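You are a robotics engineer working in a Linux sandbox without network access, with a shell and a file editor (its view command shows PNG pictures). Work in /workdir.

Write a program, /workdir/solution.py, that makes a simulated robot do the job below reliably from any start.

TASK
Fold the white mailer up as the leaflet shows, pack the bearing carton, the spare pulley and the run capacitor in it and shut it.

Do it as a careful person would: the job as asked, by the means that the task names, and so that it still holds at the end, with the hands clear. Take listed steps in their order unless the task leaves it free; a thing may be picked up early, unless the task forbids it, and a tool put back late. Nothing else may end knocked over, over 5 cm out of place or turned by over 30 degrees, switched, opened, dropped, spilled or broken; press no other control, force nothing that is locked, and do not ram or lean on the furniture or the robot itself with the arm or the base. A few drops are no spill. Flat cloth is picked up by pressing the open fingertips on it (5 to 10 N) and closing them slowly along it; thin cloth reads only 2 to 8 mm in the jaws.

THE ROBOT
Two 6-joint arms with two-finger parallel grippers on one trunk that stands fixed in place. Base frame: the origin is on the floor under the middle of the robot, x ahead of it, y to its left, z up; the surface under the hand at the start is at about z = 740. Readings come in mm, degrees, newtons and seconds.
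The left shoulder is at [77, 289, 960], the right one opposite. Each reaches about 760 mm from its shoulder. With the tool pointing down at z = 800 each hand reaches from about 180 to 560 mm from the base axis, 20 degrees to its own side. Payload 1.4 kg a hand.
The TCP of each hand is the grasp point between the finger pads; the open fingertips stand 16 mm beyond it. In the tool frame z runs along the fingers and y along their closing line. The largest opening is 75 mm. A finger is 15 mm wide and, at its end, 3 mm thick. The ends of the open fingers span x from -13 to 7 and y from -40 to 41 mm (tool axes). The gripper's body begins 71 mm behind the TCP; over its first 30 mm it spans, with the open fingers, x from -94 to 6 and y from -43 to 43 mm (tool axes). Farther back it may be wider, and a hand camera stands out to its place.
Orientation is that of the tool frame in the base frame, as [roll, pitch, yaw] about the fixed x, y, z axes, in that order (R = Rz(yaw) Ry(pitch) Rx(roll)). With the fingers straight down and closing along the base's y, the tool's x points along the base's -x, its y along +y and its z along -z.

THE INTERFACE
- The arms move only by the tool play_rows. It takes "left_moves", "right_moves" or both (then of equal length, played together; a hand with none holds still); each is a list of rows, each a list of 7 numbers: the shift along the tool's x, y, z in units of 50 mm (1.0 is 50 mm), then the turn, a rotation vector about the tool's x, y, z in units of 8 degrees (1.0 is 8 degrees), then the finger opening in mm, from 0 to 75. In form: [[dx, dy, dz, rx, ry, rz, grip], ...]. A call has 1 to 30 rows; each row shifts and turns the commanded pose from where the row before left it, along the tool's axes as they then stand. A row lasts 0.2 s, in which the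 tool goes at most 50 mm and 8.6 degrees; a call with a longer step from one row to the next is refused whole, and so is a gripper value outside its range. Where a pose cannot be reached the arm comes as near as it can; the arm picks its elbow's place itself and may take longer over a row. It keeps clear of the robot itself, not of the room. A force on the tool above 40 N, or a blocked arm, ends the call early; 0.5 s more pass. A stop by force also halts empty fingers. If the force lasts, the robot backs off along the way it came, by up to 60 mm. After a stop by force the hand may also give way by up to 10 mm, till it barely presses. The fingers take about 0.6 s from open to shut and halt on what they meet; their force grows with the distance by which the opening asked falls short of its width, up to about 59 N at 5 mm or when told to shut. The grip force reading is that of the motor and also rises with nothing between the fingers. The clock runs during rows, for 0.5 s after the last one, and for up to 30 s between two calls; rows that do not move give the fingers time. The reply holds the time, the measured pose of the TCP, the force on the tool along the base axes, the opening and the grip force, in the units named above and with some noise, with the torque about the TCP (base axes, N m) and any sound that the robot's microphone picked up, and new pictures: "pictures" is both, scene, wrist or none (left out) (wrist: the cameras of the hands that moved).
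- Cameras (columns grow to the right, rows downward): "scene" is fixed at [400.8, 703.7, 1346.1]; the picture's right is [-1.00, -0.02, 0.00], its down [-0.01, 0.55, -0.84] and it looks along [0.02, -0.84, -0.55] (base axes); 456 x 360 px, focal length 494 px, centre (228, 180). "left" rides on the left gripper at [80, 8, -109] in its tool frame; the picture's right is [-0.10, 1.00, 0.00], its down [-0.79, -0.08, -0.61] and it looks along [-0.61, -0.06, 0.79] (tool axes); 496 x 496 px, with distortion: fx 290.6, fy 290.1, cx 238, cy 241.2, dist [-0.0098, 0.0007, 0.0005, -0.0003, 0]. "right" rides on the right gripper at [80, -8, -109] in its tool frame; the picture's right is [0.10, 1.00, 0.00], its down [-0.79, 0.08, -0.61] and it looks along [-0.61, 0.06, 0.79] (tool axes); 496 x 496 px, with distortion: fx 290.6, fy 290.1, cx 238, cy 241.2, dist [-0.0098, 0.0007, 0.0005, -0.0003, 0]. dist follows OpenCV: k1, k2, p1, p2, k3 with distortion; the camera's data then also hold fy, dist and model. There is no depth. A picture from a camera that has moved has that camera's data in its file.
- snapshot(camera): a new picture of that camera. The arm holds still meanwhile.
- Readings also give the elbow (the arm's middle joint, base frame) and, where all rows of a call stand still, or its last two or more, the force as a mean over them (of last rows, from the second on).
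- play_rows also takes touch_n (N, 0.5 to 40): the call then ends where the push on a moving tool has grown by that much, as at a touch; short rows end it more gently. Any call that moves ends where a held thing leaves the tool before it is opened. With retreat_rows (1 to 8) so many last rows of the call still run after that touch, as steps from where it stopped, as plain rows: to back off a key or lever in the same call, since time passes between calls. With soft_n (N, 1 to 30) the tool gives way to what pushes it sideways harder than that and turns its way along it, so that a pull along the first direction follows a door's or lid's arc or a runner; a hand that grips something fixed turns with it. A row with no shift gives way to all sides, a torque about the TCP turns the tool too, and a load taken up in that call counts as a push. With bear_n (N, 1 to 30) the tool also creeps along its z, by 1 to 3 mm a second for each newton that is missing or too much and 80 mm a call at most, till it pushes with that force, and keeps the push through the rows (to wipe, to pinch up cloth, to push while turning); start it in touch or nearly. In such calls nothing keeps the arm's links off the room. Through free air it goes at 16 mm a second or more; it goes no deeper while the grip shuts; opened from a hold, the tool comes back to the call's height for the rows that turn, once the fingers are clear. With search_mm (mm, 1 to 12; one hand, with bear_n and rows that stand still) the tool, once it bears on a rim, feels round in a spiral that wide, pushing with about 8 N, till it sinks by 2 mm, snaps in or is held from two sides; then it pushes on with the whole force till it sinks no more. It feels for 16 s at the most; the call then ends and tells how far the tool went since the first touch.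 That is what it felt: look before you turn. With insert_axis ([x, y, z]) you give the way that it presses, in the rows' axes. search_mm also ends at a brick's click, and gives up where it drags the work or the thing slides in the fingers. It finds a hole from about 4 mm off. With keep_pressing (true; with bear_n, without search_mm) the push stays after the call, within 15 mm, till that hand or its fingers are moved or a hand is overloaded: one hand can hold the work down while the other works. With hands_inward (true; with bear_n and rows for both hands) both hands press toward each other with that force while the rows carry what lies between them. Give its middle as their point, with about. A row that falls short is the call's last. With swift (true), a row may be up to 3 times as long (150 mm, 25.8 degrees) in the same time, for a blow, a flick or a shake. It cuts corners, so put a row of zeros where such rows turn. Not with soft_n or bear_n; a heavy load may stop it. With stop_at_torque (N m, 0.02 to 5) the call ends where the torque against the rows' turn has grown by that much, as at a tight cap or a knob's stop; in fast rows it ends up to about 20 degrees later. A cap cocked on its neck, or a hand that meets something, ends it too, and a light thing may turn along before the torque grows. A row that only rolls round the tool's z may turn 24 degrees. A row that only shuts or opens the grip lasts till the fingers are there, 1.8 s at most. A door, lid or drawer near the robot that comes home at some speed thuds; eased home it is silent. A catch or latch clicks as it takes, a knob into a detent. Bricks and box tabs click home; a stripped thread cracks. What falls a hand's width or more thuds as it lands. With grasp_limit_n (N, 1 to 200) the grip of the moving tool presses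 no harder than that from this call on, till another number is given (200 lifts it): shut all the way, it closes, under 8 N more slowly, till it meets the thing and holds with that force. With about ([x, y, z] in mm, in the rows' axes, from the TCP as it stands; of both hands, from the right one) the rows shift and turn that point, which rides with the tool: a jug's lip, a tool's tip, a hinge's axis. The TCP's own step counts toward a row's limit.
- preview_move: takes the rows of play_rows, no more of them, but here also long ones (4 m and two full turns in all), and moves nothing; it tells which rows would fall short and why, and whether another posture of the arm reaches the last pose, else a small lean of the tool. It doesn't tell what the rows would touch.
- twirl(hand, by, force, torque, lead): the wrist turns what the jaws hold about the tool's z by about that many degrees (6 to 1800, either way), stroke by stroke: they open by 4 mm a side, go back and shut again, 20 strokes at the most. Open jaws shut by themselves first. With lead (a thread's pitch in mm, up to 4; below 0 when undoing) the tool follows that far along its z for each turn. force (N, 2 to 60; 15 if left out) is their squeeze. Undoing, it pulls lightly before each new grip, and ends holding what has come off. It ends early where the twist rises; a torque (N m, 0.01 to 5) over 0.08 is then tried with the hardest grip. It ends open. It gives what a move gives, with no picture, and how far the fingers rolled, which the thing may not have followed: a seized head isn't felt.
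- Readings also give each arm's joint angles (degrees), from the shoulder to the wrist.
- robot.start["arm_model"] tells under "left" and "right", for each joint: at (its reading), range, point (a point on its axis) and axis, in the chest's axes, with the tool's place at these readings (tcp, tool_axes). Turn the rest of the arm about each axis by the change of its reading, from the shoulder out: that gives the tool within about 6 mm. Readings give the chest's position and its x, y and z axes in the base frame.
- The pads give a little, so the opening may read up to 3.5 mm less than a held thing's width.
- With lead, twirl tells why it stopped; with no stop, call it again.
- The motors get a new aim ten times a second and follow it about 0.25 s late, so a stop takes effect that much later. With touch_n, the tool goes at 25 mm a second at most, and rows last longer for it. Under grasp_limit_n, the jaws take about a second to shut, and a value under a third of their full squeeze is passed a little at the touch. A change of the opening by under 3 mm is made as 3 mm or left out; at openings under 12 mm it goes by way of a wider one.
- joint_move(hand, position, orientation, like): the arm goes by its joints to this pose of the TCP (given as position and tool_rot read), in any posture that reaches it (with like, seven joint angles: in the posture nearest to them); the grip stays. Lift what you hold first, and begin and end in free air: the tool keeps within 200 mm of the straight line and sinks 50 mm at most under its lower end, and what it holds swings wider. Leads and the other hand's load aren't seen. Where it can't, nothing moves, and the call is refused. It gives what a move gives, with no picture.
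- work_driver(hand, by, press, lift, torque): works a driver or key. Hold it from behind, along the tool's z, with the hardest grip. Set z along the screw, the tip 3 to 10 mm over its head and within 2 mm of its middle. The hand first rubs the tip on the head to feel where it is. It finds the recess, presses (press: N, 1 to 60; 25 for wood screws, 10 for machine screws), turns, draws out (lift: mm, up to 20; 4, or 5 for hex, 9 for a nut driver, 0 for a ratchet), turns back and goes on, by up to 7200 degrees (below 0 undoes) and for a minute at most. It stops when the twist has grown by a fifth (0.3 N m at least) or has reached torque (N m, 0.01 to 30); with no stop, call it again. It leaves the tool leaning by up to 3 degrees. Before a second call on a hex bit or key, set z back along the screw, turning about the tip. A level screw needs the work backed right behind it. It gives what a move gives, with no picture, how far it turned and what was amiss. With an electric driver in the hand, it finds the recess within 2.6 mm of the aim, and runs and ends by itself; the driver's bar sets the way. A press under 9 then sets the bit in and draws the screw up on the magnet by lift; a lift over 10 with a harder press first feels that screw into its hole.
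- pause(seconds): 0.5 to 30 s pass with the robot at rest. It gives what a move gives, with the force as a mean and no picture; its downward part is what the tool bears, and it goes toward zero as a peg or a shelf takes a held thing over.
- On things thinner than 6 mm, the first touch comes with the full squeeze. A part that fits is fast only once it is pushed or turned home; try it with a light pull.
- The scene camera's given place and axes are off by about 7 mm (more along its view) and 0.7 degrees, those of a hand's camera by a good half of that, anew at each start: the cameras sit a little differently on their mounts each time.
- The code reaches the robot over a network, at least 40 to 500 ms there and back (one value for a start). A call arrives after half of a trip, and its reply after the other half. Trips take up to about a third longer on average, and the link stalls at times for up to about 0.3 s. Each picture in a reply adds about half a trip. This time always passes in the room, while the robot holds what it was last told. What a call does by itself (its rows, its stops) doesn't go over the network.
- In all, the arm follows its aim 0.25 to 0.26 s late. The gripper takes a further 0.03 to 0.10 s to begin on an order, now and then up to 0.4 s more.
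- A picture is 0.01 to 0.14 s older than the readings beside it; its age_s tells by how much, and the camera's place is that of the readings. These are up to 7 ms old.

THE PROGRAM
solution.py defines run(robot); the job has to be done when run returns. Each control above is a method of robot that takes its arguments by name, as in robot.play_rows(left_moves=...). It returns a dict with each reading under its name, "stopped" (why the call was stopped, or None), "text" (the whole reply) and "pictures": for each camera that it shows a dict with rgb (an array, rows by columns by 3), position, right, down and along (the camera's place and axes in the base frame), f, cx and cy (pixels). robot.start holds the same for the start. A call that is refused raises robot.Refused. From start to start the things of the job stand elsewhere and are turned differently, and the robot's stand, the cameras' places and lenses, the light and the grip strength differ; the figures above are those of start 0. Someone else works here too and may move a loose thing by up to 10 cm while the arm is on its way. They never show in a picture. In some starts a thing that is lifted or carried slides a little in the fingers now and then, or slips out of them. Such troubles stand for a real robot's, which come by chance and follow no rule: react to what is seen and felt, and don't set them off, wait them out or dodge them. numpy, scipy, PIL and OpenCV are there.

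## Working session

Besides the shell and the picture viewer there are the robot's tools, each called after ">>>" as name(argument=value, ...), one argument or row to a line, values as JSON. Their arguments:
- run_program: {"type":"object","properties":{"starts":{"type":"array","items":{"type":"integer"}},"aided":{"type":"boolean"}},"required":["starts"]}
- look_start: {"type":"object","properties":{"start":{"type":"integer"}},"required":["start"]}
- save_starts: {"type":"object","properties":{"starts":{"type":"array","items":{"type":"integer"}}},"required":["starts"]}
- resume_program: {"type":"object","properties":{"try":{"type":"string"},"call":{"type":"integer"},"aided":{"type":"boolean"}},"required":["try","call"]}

Start 0 reads:
time_s: 0.0
left_position: [319.5, 93.3, 952.0]
left_tool_rot: [-179.9, -0.2, 179.9]
left_ft_force: [0.8, 0.2, -0.1]
left_moment: [-0.03, 0.0, 0.01]
left_finger_gap: 75.0
left_grasp_force: 0.1
left_joint angles: [34.2, 21.3, 0.0, 85.7, 73.2, 89.8, 34.0]
left_elbow: [155.9, 234.9, 1206.0]
right_position: [345.3, -187.7, 951.2]
right_tool_rot: [-179.9, -0.8, 179.9]
right_ft_force: [0.9, -0.4, 0.1]
right_moment: [-0.03, -0.02, -0.02]
right_finger_gap: 75.0
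right_grasp_force: 0.0
right_joint angles: [18.8, 17.6, 0.0, 90.9, 72.2, 89.9, 18.8]
right_elbow: [155.0, -268.1, 1211.9]
chest position: [-0.1, 0.1, 959.9]
chest axes: [[1.0, 0.0, 0.0], [0.0, 1.0, 0.0], [0.0, 0.0, 1.0]]
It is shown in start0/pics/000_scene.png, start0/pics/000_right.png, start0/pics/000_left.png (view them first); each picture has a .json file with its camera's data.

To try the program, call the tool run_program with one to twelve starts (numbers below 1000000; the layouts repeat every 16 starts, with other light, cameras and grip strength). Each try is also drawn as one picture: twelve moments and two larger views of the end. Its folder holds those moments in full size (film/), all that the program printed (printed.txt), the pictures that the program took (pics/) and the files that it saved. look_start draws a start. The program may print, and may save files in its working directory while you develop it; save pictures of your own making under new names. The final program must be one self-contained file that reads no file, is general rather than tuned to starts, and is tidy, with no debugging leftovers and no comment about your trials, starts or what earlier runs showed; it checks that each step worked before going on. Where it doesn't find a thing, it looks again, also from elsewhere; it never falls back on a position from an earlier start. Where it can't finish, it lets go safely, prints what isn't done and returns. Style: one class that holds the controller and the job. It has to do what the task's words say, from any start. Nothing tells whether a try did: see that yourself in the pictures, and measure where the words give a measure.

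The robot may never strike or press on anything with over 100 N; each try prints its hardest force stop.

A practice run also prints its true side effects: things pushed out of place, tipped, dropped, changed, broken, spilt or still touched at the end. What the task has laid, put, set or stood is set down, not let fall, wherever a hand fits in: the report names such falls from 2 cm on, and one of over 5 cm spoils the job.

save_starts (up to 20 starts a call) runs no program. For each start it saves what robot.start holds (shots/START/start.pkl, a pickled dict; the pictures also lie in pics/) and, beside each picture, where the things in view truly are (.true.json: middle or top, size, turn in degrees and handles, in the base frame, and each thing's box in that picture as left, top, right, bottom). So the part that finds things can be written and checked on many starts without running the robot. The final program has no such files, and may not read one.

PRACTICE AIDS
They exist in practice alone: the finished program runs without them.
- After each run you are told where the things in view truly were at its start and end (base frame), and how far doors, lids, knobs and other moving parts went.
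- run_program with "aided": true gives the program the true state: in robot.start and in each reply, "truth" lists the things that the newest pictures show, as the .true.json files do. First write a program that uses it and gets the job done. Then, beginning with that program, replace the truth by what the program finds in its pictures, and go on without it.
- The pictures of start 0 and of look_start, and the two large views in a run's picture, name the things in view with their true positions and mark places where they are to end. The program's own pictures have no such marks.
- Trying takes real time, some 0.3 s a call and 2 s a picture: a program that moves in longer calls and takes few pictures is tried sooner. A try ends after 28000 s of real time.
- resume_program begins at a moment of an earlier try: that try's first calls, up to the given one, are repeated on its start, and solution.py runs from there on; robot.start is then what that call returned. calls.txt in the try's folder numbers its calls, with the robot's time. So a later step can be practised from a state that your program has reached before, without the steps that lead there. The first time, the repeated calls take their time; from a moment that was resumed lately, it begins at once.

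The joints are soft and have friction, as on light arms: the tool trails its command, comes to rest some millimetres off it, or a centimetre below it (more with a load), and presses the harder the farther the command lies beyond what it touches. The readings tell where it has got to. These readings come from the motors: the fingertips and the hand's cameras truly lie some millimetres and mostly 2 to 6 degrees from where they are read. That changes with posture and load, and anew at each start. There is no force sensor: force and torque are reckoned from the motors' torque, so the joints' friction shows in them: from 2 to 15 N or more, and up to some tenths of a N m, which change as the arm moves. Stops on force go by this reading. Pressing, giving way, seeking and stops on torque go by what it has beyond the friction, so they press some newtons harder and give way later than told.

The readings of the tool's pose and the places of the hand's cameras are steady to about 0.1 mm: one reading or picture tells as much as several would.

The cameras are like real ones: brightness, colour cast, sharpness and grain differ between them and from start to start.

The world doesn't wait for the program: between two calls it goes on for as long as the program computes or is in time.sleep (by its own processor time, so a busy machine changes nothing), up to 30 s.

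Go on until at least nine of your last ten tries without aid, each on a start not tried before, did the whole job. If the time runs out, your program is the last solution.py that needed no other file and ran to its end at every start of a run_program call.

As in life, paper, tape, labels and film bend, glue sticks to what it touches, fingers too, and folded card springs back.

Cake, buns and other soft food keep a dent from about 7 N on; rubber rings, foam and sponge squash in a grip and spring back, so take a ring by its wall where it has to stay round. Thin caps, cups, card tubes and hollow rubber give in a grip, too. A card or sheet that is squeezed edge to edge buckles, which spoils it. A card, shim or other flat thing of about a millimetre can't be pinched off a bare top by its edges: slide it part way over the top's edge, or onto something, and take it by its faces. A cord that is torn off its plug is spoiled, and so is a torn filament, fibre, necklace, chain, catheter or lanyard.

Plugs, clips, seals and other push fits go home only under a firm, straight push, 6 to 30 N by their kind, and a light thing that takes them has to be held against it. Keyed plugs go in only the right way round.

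```bash
cd /workdir; ls -laR . | head -50; cat start0/pics/*.json; nproc; free -g; python3 -V
```

```text
.:
total 16
drwxr-xr-x  4 agent agent 4096 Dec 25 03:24 .
drwxr-xr-x 22 root  root  4096 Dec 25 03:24 ..
drwxr-xr-x  2 agent agent 4096 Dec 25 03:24 pics
drwxr-xr-x  3 agent agent 4096 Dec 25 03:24 start0

./pics:
total 8
drwxr-xr-x 2 agent agent 4096 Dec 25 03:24 .
drwxr-xr-x 4 agent agent 4096 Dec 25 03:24 ..

./start0:
total 12
drwxr-xr-x 3 agent agent 4096 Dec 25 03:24 .
drwxr-xr-x 4 agent agent 4096 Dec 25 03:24 ..
drwxr-xr-x 2 agent agent 4096 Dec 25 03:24 pics

./start0/pics:
total 932
drwxr-xr-x 2 agent agent   4096 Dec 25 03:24 .
drwxr-xr-x 3 agent agent   4096 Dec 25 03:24 ..
-rw-r--r-- 1 agent agent    275 Jan  1  1970 000_left.json
-rw-r--r-- 1 agent agent 303172 Jan  1  1970 000_left.png
-rw-r--r-- 1 agent agent    276 Jan  1  1970 000_right.json
-rw-r--r-- 1 agent agent 361441 Jan  1  1970 000_right.png
-rw-r--r-- 1 agent agent    196 Jan  1  1970 000_scene.json
-rw-r--r-- 1 agent agent 259782 Jan  1  1970 000_scene.png
{"position": [239.3, 100.8, 1060.8], "right": [0.1006, 0.9949, 0.0004], "down": [0.7885, -0.0799, 0.6098], "along": [0.6067, -0.061, -0.7926], "f": 290.6, "cx": 238.0, "cy": 241.2, "fy": 290.1, "dist": [-0.0098, 0.0007, 0.0005, -0.0003, 0], "model": "radial", "age_s": 0.046}{"position": [267.2, -195.0, 1060.8], "right": [-0.0955, 0.9955, 0.0016], "down": [0.7946, 0.0752, 0.6025], "along": [0.5997, 0.0588, -0.7981], "f": 290.6, "cx": 238.0, "cy": 241.2, "fy": 290.1, "dist": [-0.0098, 0.0007, 0.0005, -0.0003, 0], "model": "radial", "age_s": 0.049}{"position": [400.8, 703.7, 1346.1], "right": [-0.9997, -0.0242, 0.0], "down": [-0.0133, 0.5478, -0.8365], "along": [0.0203, -0.8363, -0.548], "f": 494.5, "cx": 228.0, "cy": 180.0, "age_s": 0.045}2
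               total        used        free      shared  buff/cache   available
Mem:               3           0           3           0           0           3
Swap:              0           0           0
Python 3.13.15
```

View /workdir/start0/pics/000_scene.png

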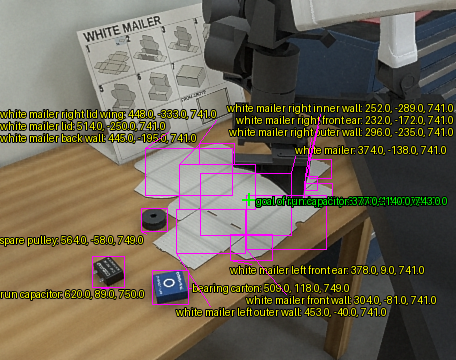

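View /workdir/start0/pics/000_right.png

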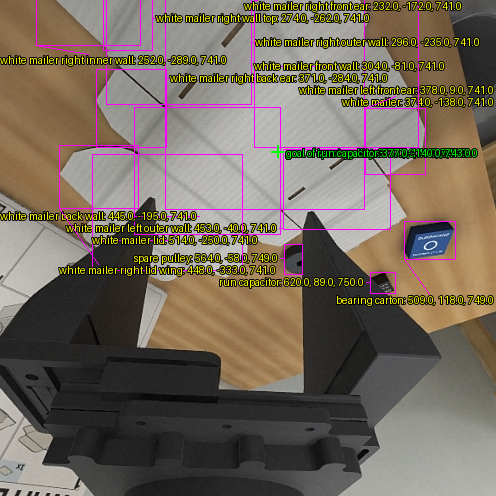

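View /workdir/start0/pics/000_left.png

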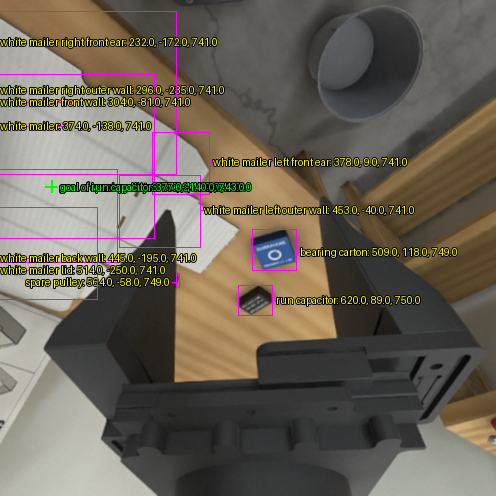

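>>> save_starts(
  starts=[0,1,2,3,4,5,6,7,8,9,10,11,12,13,14,15],
)

```text
shots/0: start.pkl, pics/000_scene.true.json, pics/000_right.true.json, pics/000_left.true.json
shots/1: start.pkl, pics/000_scene.true.json, pics/000_right.true.json, pics/000_left.true.json
shots/2: start.pkl, pics/000_scene.true.json, pics/000_right.true.json, pics/000_left.true.json
shots/3: start.pkl, pics/000_scene.true.json, pics/000_right.true.json, pics/000_left.true.json
shots/4: start.pkl, pics/000_scene.true.json, pics/000_right.true.json, pics/000_left.true.json
shots/5: start.pkl, pics/000_scene.true.json, pics/000_right.true.json, pics/000_left.true.json
shots/6: start.pkl, pics/000_scene.true.json, pics/000_right.true.json, pics/000_left.true.json
shots/7: start.pkl, pics/000_scene.true.json, pics/000_right.true.json, pics/000_left.true.json
shots/8: start.pkl, pics/000_scene.true.json, pics/000_right.true.json, pics/000_left.true.json
shots/9: start.pkl, pics/000_scene.true.json, pics/000_right.true.json, pics/000_left.true.json
shots/10: start.pkl, pics/000_scene.true.json, pics/000_right.true.json, pics/000_left.true.json
shots/11: start.pkl, pics/000_scene.true.json, pics/000_right.true.json, pics/000_left.true.json
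shots/12: start.pkl, pics/000_scene.true.json, pics/000_right.true.json, pics/000_left.true.json
shots/13: start.pkl, pics/000_scene.true.json, pics/000_right.true.json, pics/000_left.true.json
shots/14: start.pkl, pics/000_scene.true.json, pics/000_right.true.json, pics/000_left.true.json
shots/15: start.pkl, pics/000_scene.true.json, pics/000_right.true.json, pics/000_left.true.json
```

```bash
cd /workdir; ls -R shots/0; python3 -c "
import json
for c in ['scene','right','left']:
    d=json.load(open(f'shots/0/pics/000_{c}.true.json'))
    print(c)
    if isinstance(d,list):
        for x in d: print(x)
    else: print(d)
"; python3 -c "
import pickle
d=pickle.load(open('shots/0/start.pkl','rb'))
for k,v in d.items():
    if k=='pictures':
        for c,p in v.items(): print(c,{a:(b if a!='rgb' else b.shape) for a,b in p.items()})
    else: print(k,v)
"; pip list 2>/dev/null
```

```text
shots/0:
pics
start.pkl

shots/0/pics:
000_left.json
000_left.png
000_left.true.json
000_right.json
000_right.png
000_right.true.json
000_scene.json
000_scene.png
000_scene.true.json
scene
{'time_s': 0.0, 'things': [{'name': 'white mailer', 'centre': [374.0, -138.0, 741.0], 'size': [186.0, 118.0, 3.0], 'yaw': -129.0, 'tilt': 0, 'foot_top_z': [740.0, 743.0], 'box': [200, 173, 291, 235]}, {'name': 'bearing carton', 'centre': [509.0, 118.0, 749.0], 'size': [50.0, 50.0, 18.0], 'yaw': 107.0, 'tilt': 0, 'foot_top_z': [740.0, 758.0], 'box': [152, 270, 188, 304]}, {'name': 'white mailer inside', 'top': [377.0, -140.0, 743.0], 'size': [142.0, 91.0], 'yaw': -129.0}, {'name': 'spare pulley', 'centre': [564.0, -58.0, 749.0], 'size': [48.0, 48.0, 19.0], 'yaw': -30.0, 'tilt': 0, 'foot_top_z': [740.0, 759.0], 'box': [141, 208, 167, 231]}, {'name': 'run capacitor', 'centre': [620.0, 89.0, 750.0], 'size':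 [48.0, 40.0, 20.0], 'yaw': -49.0, 'tilt': 0, 'foot_top_z': [740.0, 760.0], 'box': [92, 256, 124, 287]}, {'name': 'white mailer right outer wall', 'centre': [296.0, -235.0, 741.0], 'moves': 'turns', 'axis': [-0.78, 0.63, 0.0], 'pivot': [316.0, -210.0, 741.0], 'now': -0.0, 'shut_open': [90.0, 0.0], 'box': [305, 176, 317, 190]}, {'name': 'white mailer back wall', 'centre': [445.0, -195.0, 741.0], 'moves': 'turns', 'axis': [-0.63, -0.78, 0.0], 'pivot': [420.0, -175.0, 741.0], 'now': -0.0, 'shut_open': [90.0, 0.0], 'box': [179, 164, 255, 209]}, {'name': 'white mailer left front ear', 'centre': [378.0, 9.0, 741.0], 'handles': [[394.0, 22.0, 741.0]], 'moves': 'turns', 'axis': [0.78, -0.63, 0.0], 'pivot': [360.0, -10.0, 741.0], 'now': -0.0, 'shut_open': [90.0, 0.0], 'box': [230, 234, 272, 260]}, {'name': 'white mailer right back ear', 'centre': [371.0, -284.0, 741.0], 'handles': [[355.0, -298.0, 741.0]], 'moves': 'turns', 'axis': [-0.78, 0.63, 0.0], 'pivot': [389.0, -265.0, 741.0], 'now': 0.0, 'shut_open': [90.0, 0.0]}, {'name': 'white mailer right wall top', 'centre': [274.0, -262.0, 741.0], 'moves': 'turns', 'axis': [-0.78, 0.63, 0.0], 'pivot': [276.0, -259.0, 741.0], 'now': 0.0, 'shut_open': [90.0, 0.0]}, {'name': 'white mailer front wall', 'centre': [304.0, -81.0, 741.0], 'moves': 'turns', 'axis': [0.63, 0.78, 0.0], 'pivot': [328.0, -101.0, 741.0], 'now': 0.0, 'shut_open': [90.0, 0.0], 'box': [246, 195, 326, 249]}, {'name': 'white mailer right front ear', 'centre': [232.0, -172.0, 741.0], 'handles': [[222.0, -191.0, 741.0]], 'moves': 'turns', 'axis': [-0.78, 0.63, 0.0], 'pivot': [247.0, -150.0, 741.0], 'now': -0.0, 'shut_open': [90.0, 0.0], 'box': [304, 183, 332, 204]}, {'name': 'white mailer right inner wall', 'centre': [252.0, -289.0, 741.0], 'handles': [[238.0, -307.0, 741.0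]], 'moves': 'turns', 'axis': [-0.78, 0.63, 0.0], 'pivot': [272.0, -265.0, 741.0], 'now': 0.0, 'shut_open': [90.0, 0.0], 'box': [309, 159, 331, 178]}, {'name': 'white mailer left outer wall', 'centre': [453.0, -40.0, 741.0], 'moves': 'turns', 'axis': [0.78, -0.63, 0.0], 'pivot': [433.0, -65.0, 741.0], 'now': -0.0, 'shut_open': [90.0, 0.0], 'box': [176, 209, 245, 253]}, {'name': 'white mailer lid', 'centre': [514.0, -250.0, 741.0], 'moves': 'turns', 'axis': [-0.63, -0.78, 0.0], 'pivot': [469.0, -214.0, 741.0], 'now': -0.0, 'shut_open': [90.0, 0.0], 'box': [145, 148, 232, 195]}, {'name': 'white mailer right lid wing', 'centre': [448.0, -333.0, 741.0], 'handles': [[443.0, -358.0, 741.0]], 'moves': 'turns', 'axis': [-0.78, 0.63, 0.0], 'pivot': [461.0, -313.0, 741.0], 'now': 0.0, 'shut_open': [90.0, 0.0], 'box': [199, 143, 234, 164]}]}
right
{'time_s': 0.0, 'things': [{'name': 'white mailer', 'centre': [374.0, -138.0, 741.0], 'size': [186.0, 118.0, 3.0], 'yaw': -129.0, 'tilt': 0, 'foot_top_z': [740.0, 743.0], 'box': [165, -3, 364, 209]}, {'name': 'bearing carton', 'centre': [509.0, 118.0, 749.0], 'size': [50.0, 50.0, 18.0], 'yaw': 107.0, 'tilt': 0, 'foot_top_z': [740.0, 758.0], 'box': [404, 221, 455, 259]}, {'name': 'white mailer inside', 'top': [377.0, -140.0, 743.0], 'size': [142.0, 91.0], 'yaw': -129.0}, {'name': 'spare pulley', 'centre': [564.0, -58.0, 749.0], 'size': [48.0, 48.0, 19.0], 'yaw': -30.0, 'tilt': 0, 'foot_top_z': [740.0, 759.0], 'box': [284, 244, 302, 274]}, {'name': 'run capacitor', 'centre': [620.0, 89.0, 750.0], 'size': [48.0, 40.0, 20.0], 'yaw': -49.0, 'tilt': 0, 'foot_top_z': [740.0, 760.0], 'box': [370, 272, 395, 293]}, {'name': 'white mailer right outer wall', 'centre': [296.0, -235.0, 741.0], 'moves': 'turns', 'axis': [-0.78, 0.63, 0.0], 'pivot': [316.0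, -210.0, 741.0], 'now': -0.0, 'shut_open': [90.0, 0.0], 'box': [106, -20, 251, 104]}, {'name': 'white mailer back wall', 'centre': [445.0, -195.0, 741.0], 'moves': 'turns', 'axis': [-0.63, -0.78, 0.0], 'pivot': [420.0, -175.0, 741.0], 'now': -0.0, 'shut_open': [90.0, 0.0], 'box': [134, 107, 280, 234]}, {'name': 'white mailer left front ear', 'centre': [378.0, 9.0, 741.0], 'handles': [[394.0, 22.0, 741.0]], 'moves': 'turns', 'axis': [0.78, -0.63, 0.0], 'pivot': [360.0, -10.0, 741.0], 'now': -0.0, 'shut_open': [90.0, 0.0], 'box': [365, 108, 425, 174]}, {'name': 'white mailer right back ear', 'centre': [371.0, -284.0, 741.0], 'handles': [[355.0, -298.0, 741.0]], 'moves': 'turns', 'axis': [-0.78, 0.63, 0.0], 'pivot': [389.0, -265.0, 741.0], 'now': 0.0, 'shut_open': [90.0, 0.0], 'box': [96, 69, 166, 147]}, {'name': 'white mailer right wall top', 'centre': [274.0, -262.0, 741.0], 'moves': 'turns', 'axis': [-0.78, 0.63, 0.0], 'pivot': [276.0, -259.0, 741.0], 'now': 0.0, 'shut_open': [90.0, 0.0], 'box': [103, -19, 152, 50]}, {'name': 'white mailer front wall', 'centre': [304.0, -81.0, 741.0], 'moves': 'turns', 'axis': [0.63, 0.78, 0.0], 'pivot': [328.0, -101.0, 741.0], 'now': 0.0, 'shut_open': [90.0, 0.0], 'box': [254, -20, 418, 147]}, {'name': 'white mailer right front ear', 'centre': [232.0, -172.0, 741.0], 'handles': [[222.0, -191.0, 741.0]], 'moves': 'turns', 'axis': [-0.78, 0.63, 0.0], 'pivot': [247.0, -150.0, 741.0], 'now': -0.0, 'shut_open': [90.0, 0.0], 'box': [244, -20, 271, -2]}, {'name': 'white mailer right inner wall', 'centre': [252.0, -289.0, 741.0], 'handles': [[238.0, -307.0, 741.0]], 'moves': 'turns', 'axis': [-0.78, 0.63, 0.0], 'pivot': [272.0, -265.0, 741.0], 'now': 0.0, 'shut_open': [90.0, 0.0], 'box': [36, -19, 140, 45]}, {'name': 'white mailer left outer wall',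 'centre': [453.0, -40.0, 741.0], 'moves': 'turns', 'axis': [0.78, -0.63, 0.0], 'pivot': [433.0, -65.0, 741.0], 'now': -0.0, 'shut_open': [90.0, 0.0], 'box': [283, 149, 390, 229]}, {'name': 'white mailer lid', 'centre': [514.0, -250.0, 741.0], 'moves': 'turns', 'axis': [-0.63, -0.78, 0.0], 'pivot': [469.0, -214.0, 741.0], 'now': -0.0, 'shut_open': [90.0, 0.0], 'box': [92, 154, 242, 270]}, {'name': 'white mailer right lid wing', 'centre': [448.0, -333.0, 741.0], 'handles': [[443.0, -358.0, 741.0]], 'moves': 'turns', 'axis': [-0.78, 0.63, 0.0], 'pivot': [461.0, -313.0, 741.0], 'now': 0.0, 'shut_open': [90.0, 0.0], 'box': [59, 145, 138, 208]}]}
left
{'time_s': 0.0, 'things': [{'name': 'white mailer', 'centre': [374.0, -138.0, 741.0], 'size': [186.0, 118.0, 3.0], 'yaw': -129.0, 'tilt': 0, 'foot_top_z': [740.0, 743.0], 'box': [-24, 74, 154, 238]}, {'name': 'bearing carton', 'centre': [509.0, 118.0, 749.0], 'size': [50.0, 50.0, 18.0], 'yaw': 107.0, 'tilt': 0, 'foot_top_z': [740.0, 758.0], 'box': [252, 229, 296, 270]}, {'name': 'white mailer inside', 'top': [377.0, -140.0, 743.0], 'size': [142.0, 91.0], 'yaw': -129.0}, {'name': 'spare pulley', 'centre': [564.0, -58.0, 749.0], 'size': [48.0, 48.0, 19.0], 'yaw': -30.0, 'tilt': 0, 'foot_top_z': [740.0, 759.0], 'box': [176, 273, 179, 287]}, {'name': 'run capacitor', 'centre': [620.0, 89.0, 750.0], 'size': [48.0, 40.0, 20.0], 'yaw': -49.0, 'tilt': 0, 'foot_top_z': [740.0, 760.0], 'box': [238, 285, 272, 315]}, {'name': 'white mailer right outer wall', 'centre': [296.0, -235.0, 741.0], 'moves': 'turns', 'axis': [-0.78, 0.63, 0.0], 'pivot': [316.0, -210.0, 741.0], 'now': -0.0, 'shut_open': [90.0, 0.0], 'box': [-23, 72, -19, 108]}, {'name': 'white mailer back wall', 'centre': [445.0, -195.0, 741.0], 'moves': 'turns', 'axis': [-0.63, -0.78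, 0.0], 'pivot': [420.0, -175.0, 741.0], 'now': -0.0, 'shut_open': [90.0, 0.0], 'box': [-24, 169, 117, 262]}, {'name': 'white mailer left front ear', 'centre': [378.0, 9.0, 741.0], 'handles': [[394.0, 22.0, 741.0]], 'moves': 'turns', 'axis': [0.78, -0.63, 0.0], 'pivot': [360.0, -10.0, 741.0], 'now': -0.0, 'shut_open': [90.0, 0.0], 'box': [152, 132, 209, 194]}, {'name': 'white mailer right back ear', 'centre': [371.0, -284.0, 741.0], 'handles': [[355.0, -298.0, 741.0]], 'moves': 'turns', 'axis': [-0.78, 0.63, 0.0], 'pivot': [389.0, -265.0, 741.0], 'now': 0.0, 'shut_open': [90.0, 0.0]}, {'name': 'white mailer right wall top', 'centre': [274.0, -262.0, 741.0], 'moves': 'turns', 'axis': [-0.78, 0.63, 0.0], 'pivot': [276.0, -259.0, 741.0], 'now': 0.0, 'shut_open': [90.0, 0.0]}, {'name': 'white mailer front wall', 'centre': [304.0, -81.0, 741.0], 'moves': 'turns', 'axis': [0.63, 0.78, 0.0], 'pivot': [328.0, -101.0, 741.0], 'now': 0.0, 'shut_open': [90.0, 0.0], 'box': [-17, 11, 176, 174]}, {'name': 'white mailer right front ear', 'centre': [232.0, -172.0, 741.0], 'handles': [[222.0, -191.0, 741.0]], 'moves': 'turns', 'axis': [-0.78, 0.63, 0.0], 'pivot': [247.0, -150.0, 741.0], 'now': -0.0, 'shut_open': [90.0, 0.0], 'box': [-23, 7, -8, 75]}, {'name': 'white mailer right inner wall', 'centre': [252.0, -289.0, 741.0], 'handles': [[238.0, -307.0, 741.0]], 'moves': 'turns', 'axis': [-0.78, 0.63, 0.0], 'pivot': [272.0, -265.0, 741.0], 'now': 0.0, 'shut_open': [90.0, 0.0]}, {'name': 'white mailer left outer wall', 'centre': [453.0, -40.0, 741.0], 'moves': 'turns', 'axis': [0.78, -0.63, 0.0], 'pivot': [433.0, -65.0, 741.0], 'now': -0.0, 'shut_open': [90.0, 0.0], 'box': [119, 175, 200, 247]}, {'name': 'white mailer lid', 'centre': [514.0, -250.0, 741.0], 'moves': 'turns', 'axis': [-0.63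, -0.78, 0.0], 'pivot': [469.0, -214.0, 741.0], 'now': -0.0, 'shut_open': [90.0, 0.0], 'box': [-24, 207, 97, 299]}, {'name': 'white mailer right lid wing', 'centre': [448.0, -333.0, 741.0], 'handles': [[443.0, -358.0, 741.0]], 'moves': 'turns', 'axis': [-0.78, 0.63, 0.0], 'pivot': [461.0, -313.0, 741.0], 'now': 0.0, 'shut_open': [90.0, 0.0]}]}
stopped None
text time_s: 0.0
left_position: [319.5, 93.3, 952.0]
left_tool_rot: [-179.9, -0.2, 179.9]
left_ft_force: [0.8, 0.2, -0.1]
left_moment: [-0.03, 0.0, 0.01]
left_finger_gap: 75.0
left_grasp_force: 0.1
left_joint angles: [34.2, 21.3, 0.0, 85.7, 73.2, 89.8, 34.0]
left_elbow: [155.9, 234.9, 1206.0]
right_position: [345.3, -187.7, 951.2]
right_tool_rot: [-179.9, -0.8, 179.9]
right_ft_force: [0.9, -0.4, 0.1]
right_moment: [-0.03, -0.02, -0.02]
right_finger_gap: 75.0
right_grasp_force: 0.0
right_joint angles: [18.8, 17.6, 0.0, 90.9, 72.2, 89.9, 18.8]
right_elbow: [155.0, -268.1, 1211.9]
chest position: [-0.1, 0.1, 959.9]
chest axes: [[1.0, 0.0, 0.0], [0.0, 1.0, 0.0], [0.0, 0.0, 1.0]]
time_s 0.0
left_position [319.5, 93.3, 952.0]
left_tool_rot [-179.9, -0.2, 179.9]
left_ft_force [0.8, 0.2, -0.1]
left_moment [-0.03, 0.0, 0.01]
left_finger_gap 75.0
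left_grasp_force 0.1
left_joint angles [34.2, 21.3, 0.0, 85.7, 73.2, 89.8, 34.0]
left_elbow [155.9, 234.9, 1206.0]
right_position [345.3, -187.7, 951.2]
right_tool_rot [-179.9, -0.8, 179.9]
right_ft_force [0.9, -0.4, 0.1]
right_moment [-0.03, -0.02, -0.02]
right_finger_gap 75.0
right_grasp_force 0.0
right_joint angles [18.8, 17.6, 0.0, 90.9, 72.2, 89.9, 18.8]
right_elbow [155.0, -268.1, 1211.9]
chest position [-0.1, 0.1, 959.9]
chest axes [[1.0, 0.0, 0.0], [0.0, 1.0, 0.0], [0.0, 0.0, 1.0]]
scene {'position': array([ 400.8,  703.7, 1346.1]), 'right': array([-0.9997, -0.0242,  0.    ]), 'down': array([-0.0133,  0.5478, -0.8365]), 'along': array([ 0.0203, -0.8363, -0.548 ]), 'f': 494.5, 'cx': 228.0, 'cy': 180.0, 'age_s': 0.045, 'rgb': (360, 456, 3)}
right {'position': array([ 267.2, -195. , 1060.8]), 'right': array([-0.0955,  0.9955,  0.0016]), 'down': array([0.7946, 0.0752, 0.6025]), 'along': array([ 0.5997,  0.0588, -0.7981]), 'f': 290.6, 'cx': 238.0, 'cy': 241.2, 'fy': 290.1, 'dist': array([-0.0098,  0.0007,  0.0005, -0.0003,  0.    ]), 'model': 'radial', 'age_s': 0.049, 'rgb': (496, 496, 3)}
left {'position': array([ 239.3,  100.8, 1060.8]), 'right': array([1.006e-01, 9.949e-01, 4.000e-04]), 'down': array([ 0.7885, -0.0799,  0.6098]), 'along': array([ 0.6067, -0.061 , -0.7926]), 'f': 290.6, 'cx': 238.0, 'cy': 241.2, 'fy': 290.1, 'dist': array([-0.0098,  0.0007,  0.0005, -0.0003,  0.    ]), 'model': 'radial', 'age_s': 0.046, 'rgb': (496, 496, 3)}
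arm_model {'left': {'at': [34.19, 21.25, 0.0, 85.67, 73.23, 89.79, 34.05], 'range': [[-148.0, 173.0], [-88.0, 118.0], [0.0, 0.0], [2.0, 175.0], [-88.0, 88.0], [2.0, 178.0], [-118.0, 118.0]], 'point': [[60.0, 300.0, -40.9], [76.5, 288.7, 0.0], [76.5, 288.7, 0.0], [155.7, 235.0, 246.0], [364.0, 93.4, 232.1], [396.6, 71.4, 158.0], [363.7, 93.5, 122.8]], 'axis': [[0.0, 0.0, -1.0], [0.5619, 0.8272, 0.0], [0.0, 0.0, 0.0], [0.5619, 0.8272, 0.0], [0.5619, 0.8272, 0.0], [0.8272, -0.5619, -0.0027], [0.0043, 0.0016, 1.0]], 'slides': [False, False, False, False, False, False, False], 'tcp': [319.2, 93.4, -8.0], 'tool_axes': [[-1.0, 0.0024, 0.0043], [0.0024, 1.0, -0.0016], [-0.0043, -0.0016, -1.0]]}, 'right': {'at': [18.78, 17.61, 0.0, 90.9, 72.25, 89.85, 18.85], 'range': [[-148.0, 173.0], [-88.0, 118.0], [0.0, 0.0], [2.0, 175.0], [-88.0, 88.0], [2.0, 178.0], [-118.0, 118.0]], 'point': [[60.0, -300.0, -40.9], [78.9, -293.5, 0.0], [78.9, -293.5, 0.0], [154.5, -267.8, 251.6], [392.5, -186.9, 230.8], [429.0, -174.5, 156.3], [391.1, -187.3, 121.5]], 'axis': [[0.0, 0.0, 1.0], [-0.3219, 0.9468, 0.0], [0.0, 0.0, 0.0], [-0.3219, 0.9468, 0.0], [-0.3219, 0.9468, 0.0], [-0.9467, -0.3219, 0.0132], [-0.0133, -0.0018, -0.9999]], 'slides': [False, False, False, False, False, False, False], 'tcp': [345.4, -187.5, -8.9], 'tool_axes': [[-0.9999, 0.0012, 0.0133], [0.0012, 1.0, -0.0019], [-0.0133, -0.0018, -0.9999]]}}
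```

```bash
cd /workdir; mkdir -p w; cat > w/m.py <<'E'
import pickle, numpy as np, cv2
from PIL import Image
for cam in ['scene','right','left']:
    ims=[]
    for s in range(16):
        d=pickle.load(open(f'shots/{s}/start.pkl','rb'))
        im=d['pictures'][cam]['rgb'].copy()
        cv2.putText(im,str(s),(5,25),0,0.8,(255,0,0),2)
        ims.append(im)
    Image.fromarray(np.vstack([np.hstack(ims[i*4:i*4+4]) for i in range(4)])).save(f'w/all_{cam}.png')
d=pickle.load(open(f'shots/0/start.pkl','rb'))
Image.fromarray(d['pictures']['scene']['rgb']).resize((1368,1080),Image.BICUBIC).save('w/s0.png')
E
python3 w/m.py
```

```text
(no output)
```

View /workdir/w/all_scene.png

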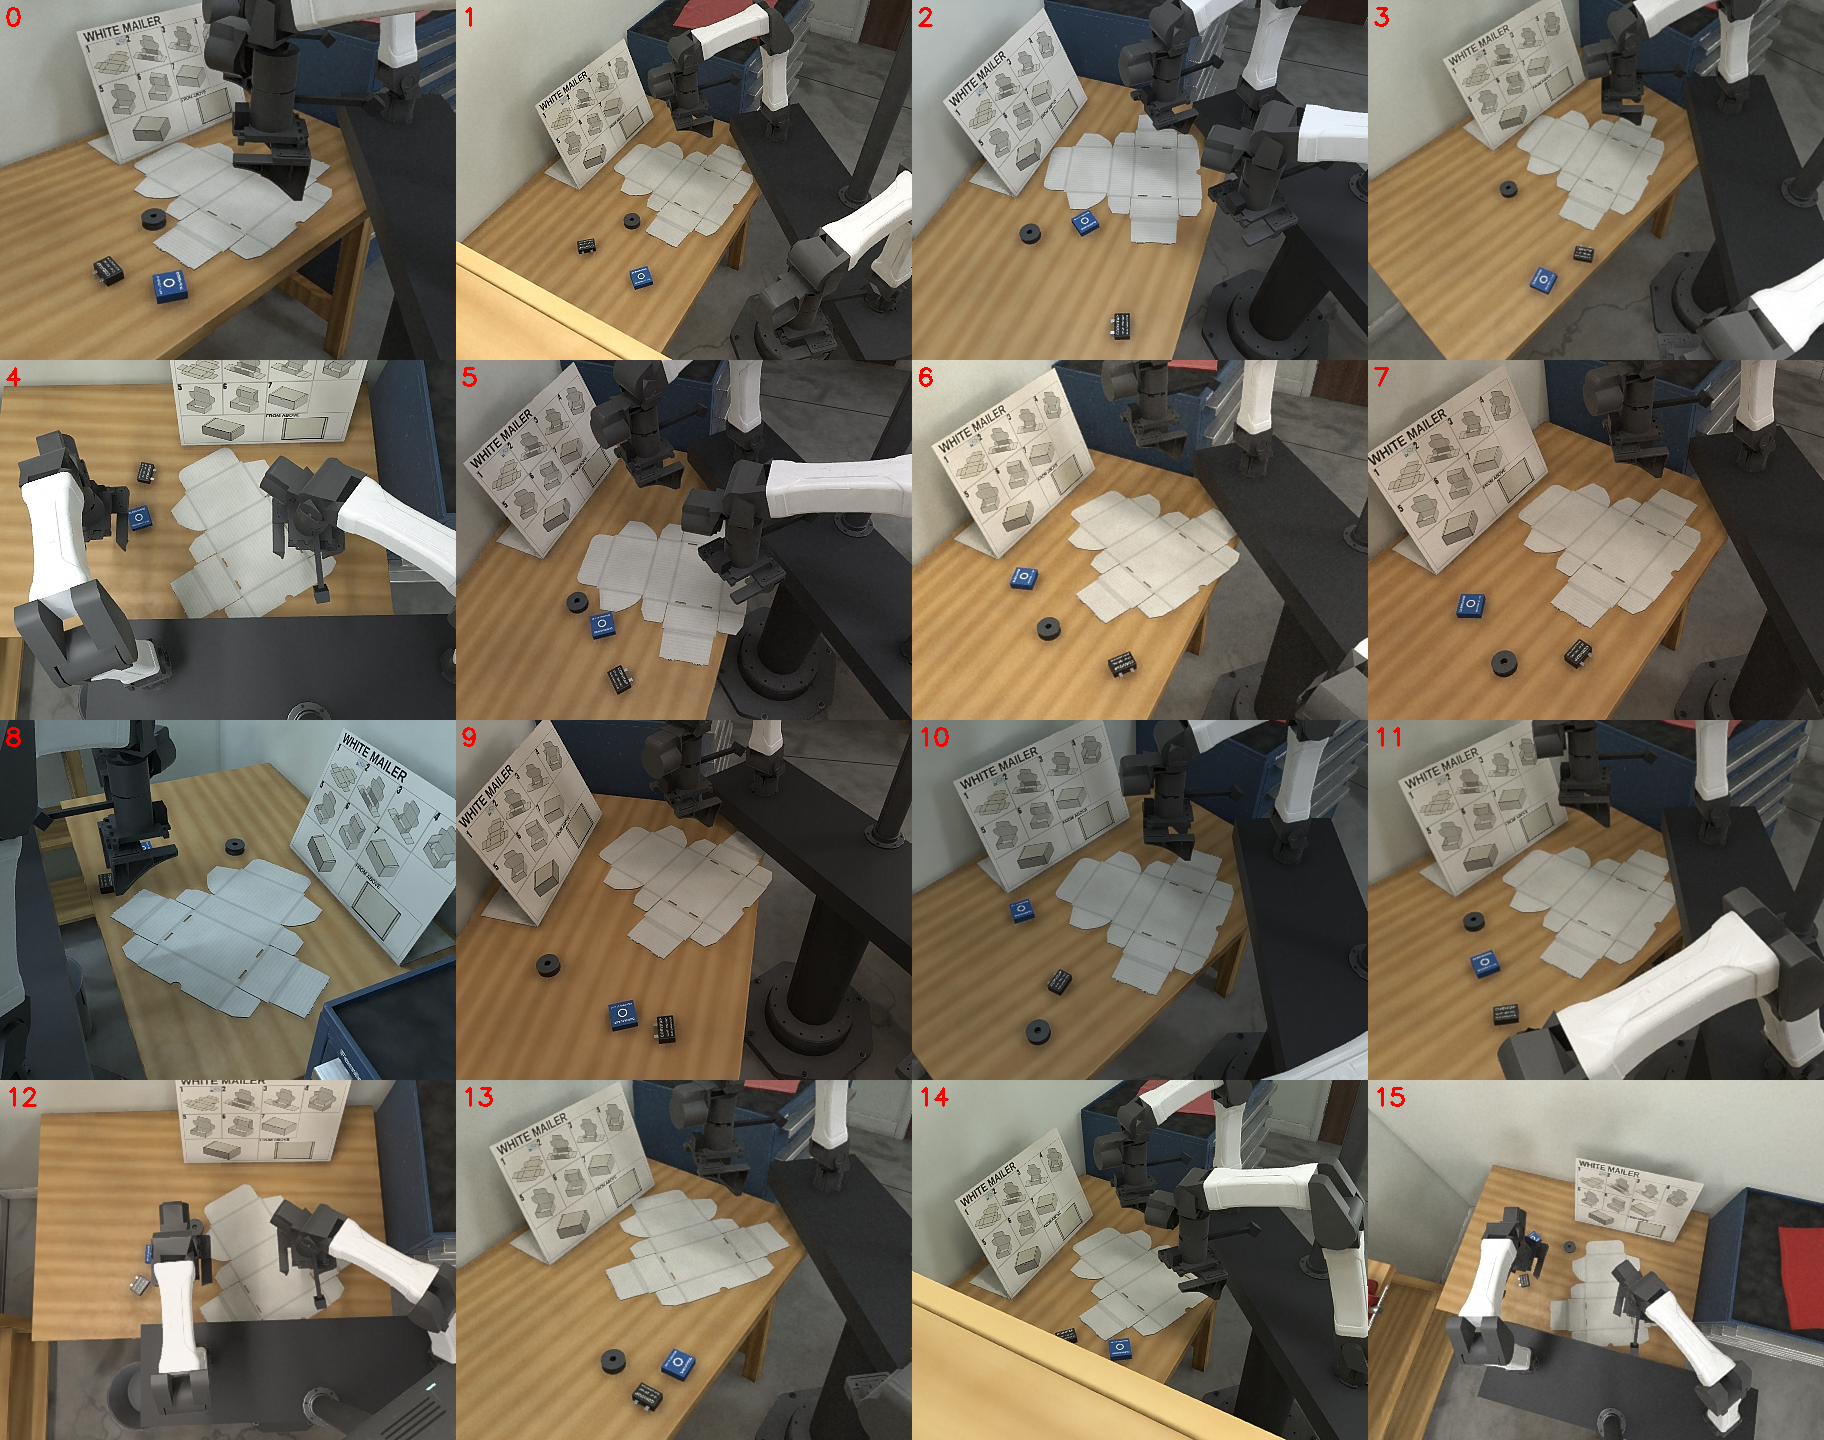

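View /workdir/w/s0.png

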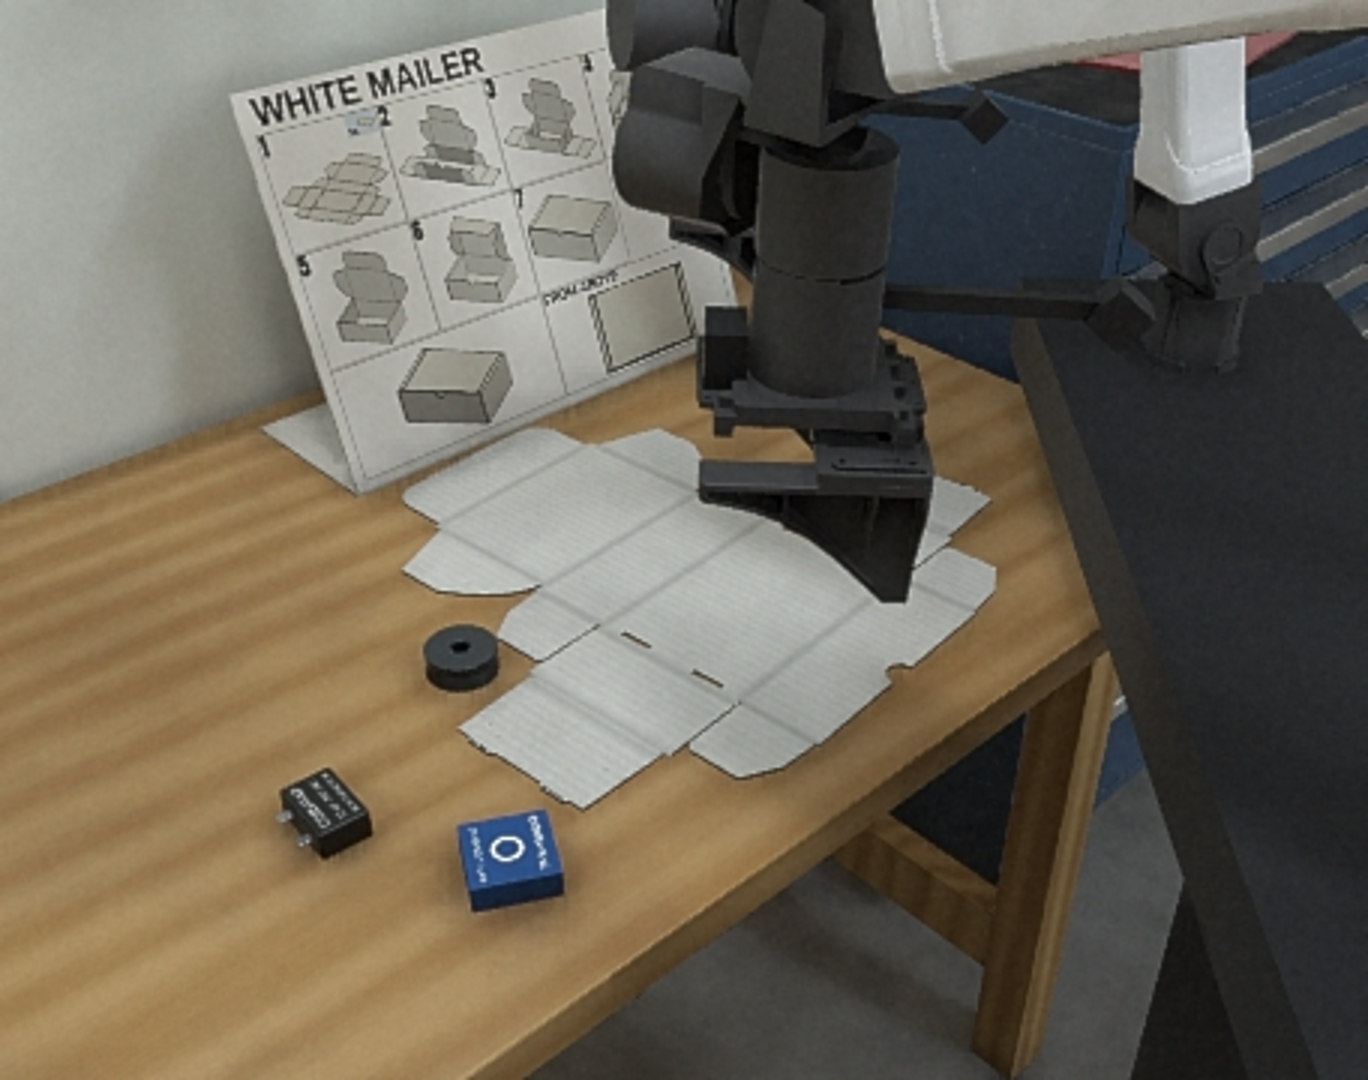

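```bash
cd /workdir; cat > w/t.py <<'E'
import json, pickle, numpy as np
for s in range(16):
    T={}
    for c in ['scene','right','left']:
        for t in json.load(open(f'shots/{s}/pics/000_{c}.true.json'))['things']: T[t['name']]=t
    d=pickle.load(open(f'shots/{s}/start.pkl','rb'))
    print(s, d['left_position'], d['right_position'], d['chest position'], d['pictures']['scene']['position'], d['pictures']['scene']['f'])
    for n,t in T.items():
        if 'moves' not in t: print('   ',n,t.get('centre',t.get('top')),t['size'],t['yaw'], t.get('foot_top_z'))
E
python3 w/t.py
```

```text
0 [319.5, 93.3, 952.0] [345.3, -187.7, 951.2] [-0.1, 0.1, 959.9] [ 400.8  703.7 1346.1] 494.5
    white mailer [374.0, -138.0, 741.0] [186.0, 118.0, 3.0] -129.0 [740.0, 743.0]
    bearing carton [509.0, 118.0, 749.0] [50.0, 50.0, 18.0] 107.0 [740.0, 758.0]
    white mailer inside [377.0, -140.0, 743.0] [142.0, 91.0] -129.0 None
    spare pulley [564.0, -58.0, 749.0] [48.0, 48.0, 19.0] -30.0 [740.0, 759.0]
    run capacitor [620.0, 89.0, 750.0] [48.0, 40.0, 20.0] -49.0 [740.0, 760.0]
1 [306.3, 386.3, 990.0] [309.2, -246.9, 995.6] [0.0, -0.0, 959.9] [ 657.8  736.2 1864.8] 494.5
    white mailer [318.0, -241.0, 741.0] [186.0, 118.0, 3.0] -138.0 [740.0, 743.0]
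    bearing carton [566.0, 23.0, 749.0] [50.0, 50.0, 18.0] -176.0 [740.0, 758.0]
    white mailer inside [321.0, -244.0, 743.0] [142.0, 91.0] -138.0 None
    spare pulley [551.0, -172.0, 749.0] [48.0, 48.0, 19.0] -57.0 [740.0, 759.0]
    run capacitor [691.0, -114.0, 750.0] [48.0, 40.0, 20.0] -2.0 [740.0, 760.0]
2 [273.2, -1.4, 952.5] [287.6, -304.2, 951.6] [-0.1, 0.0, 960.1] [ 670.3  302.9 1586.9] 410.8
    white mailer [319.0, -343.0, 741.0] [186.0, 118.0, 3.0] -118.0 [740.0, 743.0]
    bearing carton [552.0, -261.0, 749.0] [50.0, 50.0, 18.0] 9.0 [740.0, 758.0]
    white mailer inside [323.0, -345.0, 743.0] [142.0, 91.0] -118.0 None
    spare pulley [681.0, -288.0, 749.0] [48.0, 48.0, 19.0] -32.0 [740.0, 759.0]
    run capacitor [576.0, 7.0, 750.0] [48.0, 40.0, 20.0] -114.0 [740.0, 760.0]
3 [284.6, 431.2, 994.2] [336.9, -205.7, 951.4] [-0.0, 0.1, 960.1] [ 469.3  527.2 1704.4] 406.0
    white mailer [400.0, -198.0, 741.0] [186.0, 118.0, 3.0] -119.0 [740.0, 743.0]
    bearing carton [587.0, 159.0, 749.0] [50.0, 50.0, 18.0] -116.0 [740.0, 758.0]
    white mailer inside [403.0, -200.0, 743.0] [142.0, 91.0] -119.0 None
    spare pulley [696.0, -112.0, 749.0] [48.0, 48.0, 19.0] -81.0 [740.0, 759.0]
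    run capacitor [488.0, 90.0, 750.0] [48.0, 40.0, 20.0] 167.0 [740.0, 760.0]
4 [292.8, 393.9, 951.3] [271.8, 8.6, 951.6] [0.0, 0.0, 960.1] [ 104.1  151.6 1744.2] 422.8
    white mailer [317.0, 68.0, 741.0] [186.0, 118.0, 3.0] -61.0 [740.0, 743.0]
    bearing carton [414.0, 365.0, 749.0] [50.0, 50.0, 18.0] -73.0 [740.0, 758.0]
    white mailer inside [320.0, 70.0, 743.0] [142.0, 91.0] -61.0 None
    spare pulley [397.0, 460.0, 749.0] [48.0, 48.0, 19.0] -124.0 [740.0, 759.0]
    run capacitor [531.0, 350.0, 750.0] [48.0, 40.0, 20.0] 167.0 [740.0, 760.0]
5 [269.2, 42.3, 952.2] [314.7, -238.8, 976.4] [-0.1, -0.1, 960.0] [ 591.6  366.4 1603.4] 417.3
    white mailer [303.0, -107.0, 741.0] [186.0, 118.0, 3.0] -128.0 [740.0, 743.0]
    bearing carton [563.0, -85.0, 749.0] [50.0, 50.0, 18.0] -12.0 [740.0, 758.0]
    white mailer inside [306.0, -110.0, 743.0] [142.0, 91.0] -128.0 None
    spare pulley [594.0, -166.0, 749.0] [48.0, 48.0, 19.0] 42.0 [740.0, 759.0]
    run capacitor [573.0, 46.0, 750.0] [48.0, 40.0, 20.0] 93.0 [740.0, 760.0]
6 [378.6, 439.5, 949.9] [296.7, -260.4, 1008.0] [-0.1, 0.0, 960.0] [ 646.   569.  1587.1] 494.5
    white mailer [330.0, -189.0, 741.0] [186.0, 118.0, 3.0] -158.0 [740.0, 743.0]
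    bearing carton [659.0, -232.0, 749.0] [50.0, 50.0, 18.0] -117.0 [740.0, 758.0]
    white mailer inside [332.0, -193.0, 743.0] [142.0, 91.0] -158.0 None
    spare pulley [633.0, -75.0, 749.0] [48.0, 48.0, 19.0] -42.0 [740.0, 759.0]
    run capacitor [514.0, 59.0, 750.0] [48.0, 40.0, 20.0] 7.0 [740.0, 760.0]
7 [289.2, 420.9, 981.3] [333.4, -210.9, 989.3] [-0.0, -0.1, 960.0] [ 600.9  543.7 1624.1] 494.5
    white mailer [375.0, -196.0, 741.0] [186.0, 118.0, 3.0] -138.0 [740.0, 743.0]
    bearing carton [743.0, -108.0, 749.0] [50.0, 50.0, 18.0] -103.0 [740.0, 758.0]
    white mailer inside [378.0, -199.0, 743.0] [142.0, 91.0] -138.0 None
    spare pulley [684.0, 42.0, 749.0] [48.0, 48.0, 19.0] -55.0 [740.0, 759.0]
    run capacitor [539.0, 53.0, 750.0] [48.0, 40.0, 20.0] 41.0 [740.0, 760.0]
8 [319.1, 228.8, 950.3] [268.8, -42.6, 951.5] [0.1, 0.1, 960.1] [ 201.6 -664.  1430.8] 474.7
    white mailer [431.0, -81.0, 741.0] [186.0, 118.0, 3.0] -56.0 [740.0, 743.0]
    bearing carton [383.0, 264.0, 749.0] [50.0, 50.0, 18.0] 86.0 [740.0, 758.0]
    white mailer inside [434.0, -78.0, 743.0] [142.0, 91.0] -56.0 None
    spare pulley [598.0, 196.0, 749.0] [48.0, 48.0, 19.0] -67.0 [740.0, 759.0]
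    run capacitor [282.0, 175.0, 750.0] [48.0, 40.0, 20.0] -97.0 [740.0, 760.0]
9 [372.5, 454.0, 950.1] [317.4, -232.2, 951.2] [-0.1, -0.1, 959.9] [ 826.6  438.7 1616.5] 485.1
    white mailer [326.0, -196.0, 741.0] [186.0, 118.0, 3.0] -162.0 [740.0, 743.0]
    bearing carton [663.0, -6.0, 749.0] [50.0, 50.0, 18.0] -21.0 [740.0, 758.0]
    white mailer inside [327.0, -199.0, 743.0] [142.0, 91.0] -162.0 None
    spare pulley [735.0, -198.0, 749.0] [48.0, 48.0, 19.0] 52.0 [740.0, 759.0]
    run capacitor [614.0, 66.0, 750.0] [48.0, 40.0, 20.0] -118.0 [740.0, 760.0]
10 [298.4, 401.2, 950.2] [307.8, -246.6, 951.7] [-0.0, 0.1, 960.0] [ 408.8  498.2 1660.9] 479.6
    white mailer [327.0, -222.0, 741.0] [186.0, 118.0, 3.0] -115.0 [740.0, 743.0]
    bearing carton [693.0, -223.0, 749.0] [50.0, 50.0, 18.0] 23.0 [740.0, 758.0]
    white mailer inside [331.0, -223.0, 743.0] [142.0, 91.0] -115.0 None
    spare pulley [613.0, 88.0, 749.0] [48.0, 48.0, 19.0] -124.0 [740.0, 759.0]
    run capacitor [584.0, -27.0, 750.0] [48.0, 40.0, 20.0] -118.0 [740.0, 760.0]
11 [370.1, 458.3, 951.4] [318.0, -234.2, 984.0] [-0.0, 0.0, 960.0] [ 370.7  642.  1582.8] 494.5
    white mailer [302.0, -190.0, 741.0] [186.0, 118.0, 3.0] -124.0 [740.0, 743.0]
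    bearing carton [586.0, -14.0, 749.0] [50.0, 50.0, 18.0] -154.0 [740.0, 758.0]
    white mailer inside [305.0, -192.0, 743.0] [142.0, 91.0] -124.0 None
    spare pulley [628.0, -139.0, 749.0] [48.0, 48.0, 19.0] -155.0 [740.0, 759.0]
    run capacitor [529.0, 109.0, 750.0] [48.0, 40.0, 20.0] -173.0 [740.0, 760.0]
12 [240.0, 312.4, 1006.2] [269.5, 37.1, 950.5] [0.2, 0.1, 960.0] [  85.7  235.  2087.2] 494.5
    white mailer [271.0, 70.0, 741.0] [186.0, 118.0, 3.0] -61.0 [740.0, 743.0]
    bearing carton [360.0, 411.0, 749.0] [50.0, 50.0, 18.0] 175.0 [740.0, 758.0]
    white mailer inside [275.0, 72.0, 743.0] [142.0, 91.0] -61.0 None
    spare pulley [433.0, 299.0, 749.0] [48.0, 48.0, 19.0] -64.0 [740.0, 759.0]
    run capacitor [277.0, 454.0, 750.0] [48.0, 40.0, 20.0] -36.0 [740.0, 760.0]
13 [281.1, 434.3, 1013.0] [340.7, -197.9, 975.9] [-0.0, -0.1, 960.0] [ 598.1  631.6 1531.5] 481.8
    white mailer [397.0, -221.0, 741.0] [186.0, 118.0, 3.0] -166.0 [740.0, 743.0]
    bearing carton [508.0, 82.0, 749.0] [50.0, 50.0, 18.0] 50.0 [740.0, 758.0]
    white mailer inside [398.0, -225.0, 743.0] [142.0, 91.0] -166.0 None
    spare pulley [631.0, 51.0, 749.0] [48.0, 48.0, 19.0] 122.0 [740.0, 759.0]
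    run capacitor [579.0, 144.0, 750.0] [48.0, 40.0, 20.0] -42.0 [740.0, 760.0]
14 [269.0, 48.8, 952.0] [313.1, -239.6, 951.6] [-0.0, -0.3, 960.2] [ 632.2  753.6 1689.7] 494.5
    white mailer [319.0, -164.0, 741.0] [186.0, 118.0, 3.0] -154.0 [740.0, 743.0]
    bearing carton [470.0, 22.0, 749.0] [50.0, 50.0, 18.0] -8.0 [740.0, 758.0]
    white mailer inside [320.0, -168.0, 743.0] [142.0, 91.0] -154.0 None
    spare pulley [684.0, -68.0, 749.0] [48.0, 48.0, 19.0] 121.0 [740.0, 759.0]
    run capacitor [587.0, -54.0, 750.0] [48.0, 40.0, 20.0] -177.0 [740.0, 760.0]
15 [327.2, 379.4, 950.9] [271.7, 26.9, 950.9] [0.1, 0.0, 959.9] [ 231.5  115.3 1765.7] 260.0
    white mailer [285.0, 84.0, 741.0] [186.0, 118.0, 3.0] -73.0 [740.0, 743.0]
    bearing carton [498.0, 456.0, 749.0] [50.0, 50.0, 18.0] 144.0 [740.0, 758.0]
    white mailer inside [289.0, 85.0, 743.0] [142.0, 91.0] -73.0 None
    spare pulley [502.0, 301.0, 749.0] [48.0, 48.0, 19.0] 152.0 [740.0, 759.0]
    run capacitor [323.0, 439.0, 750.0] [48.0, 40.0, 20.0] 28.0 [740.0, 760.0]
```

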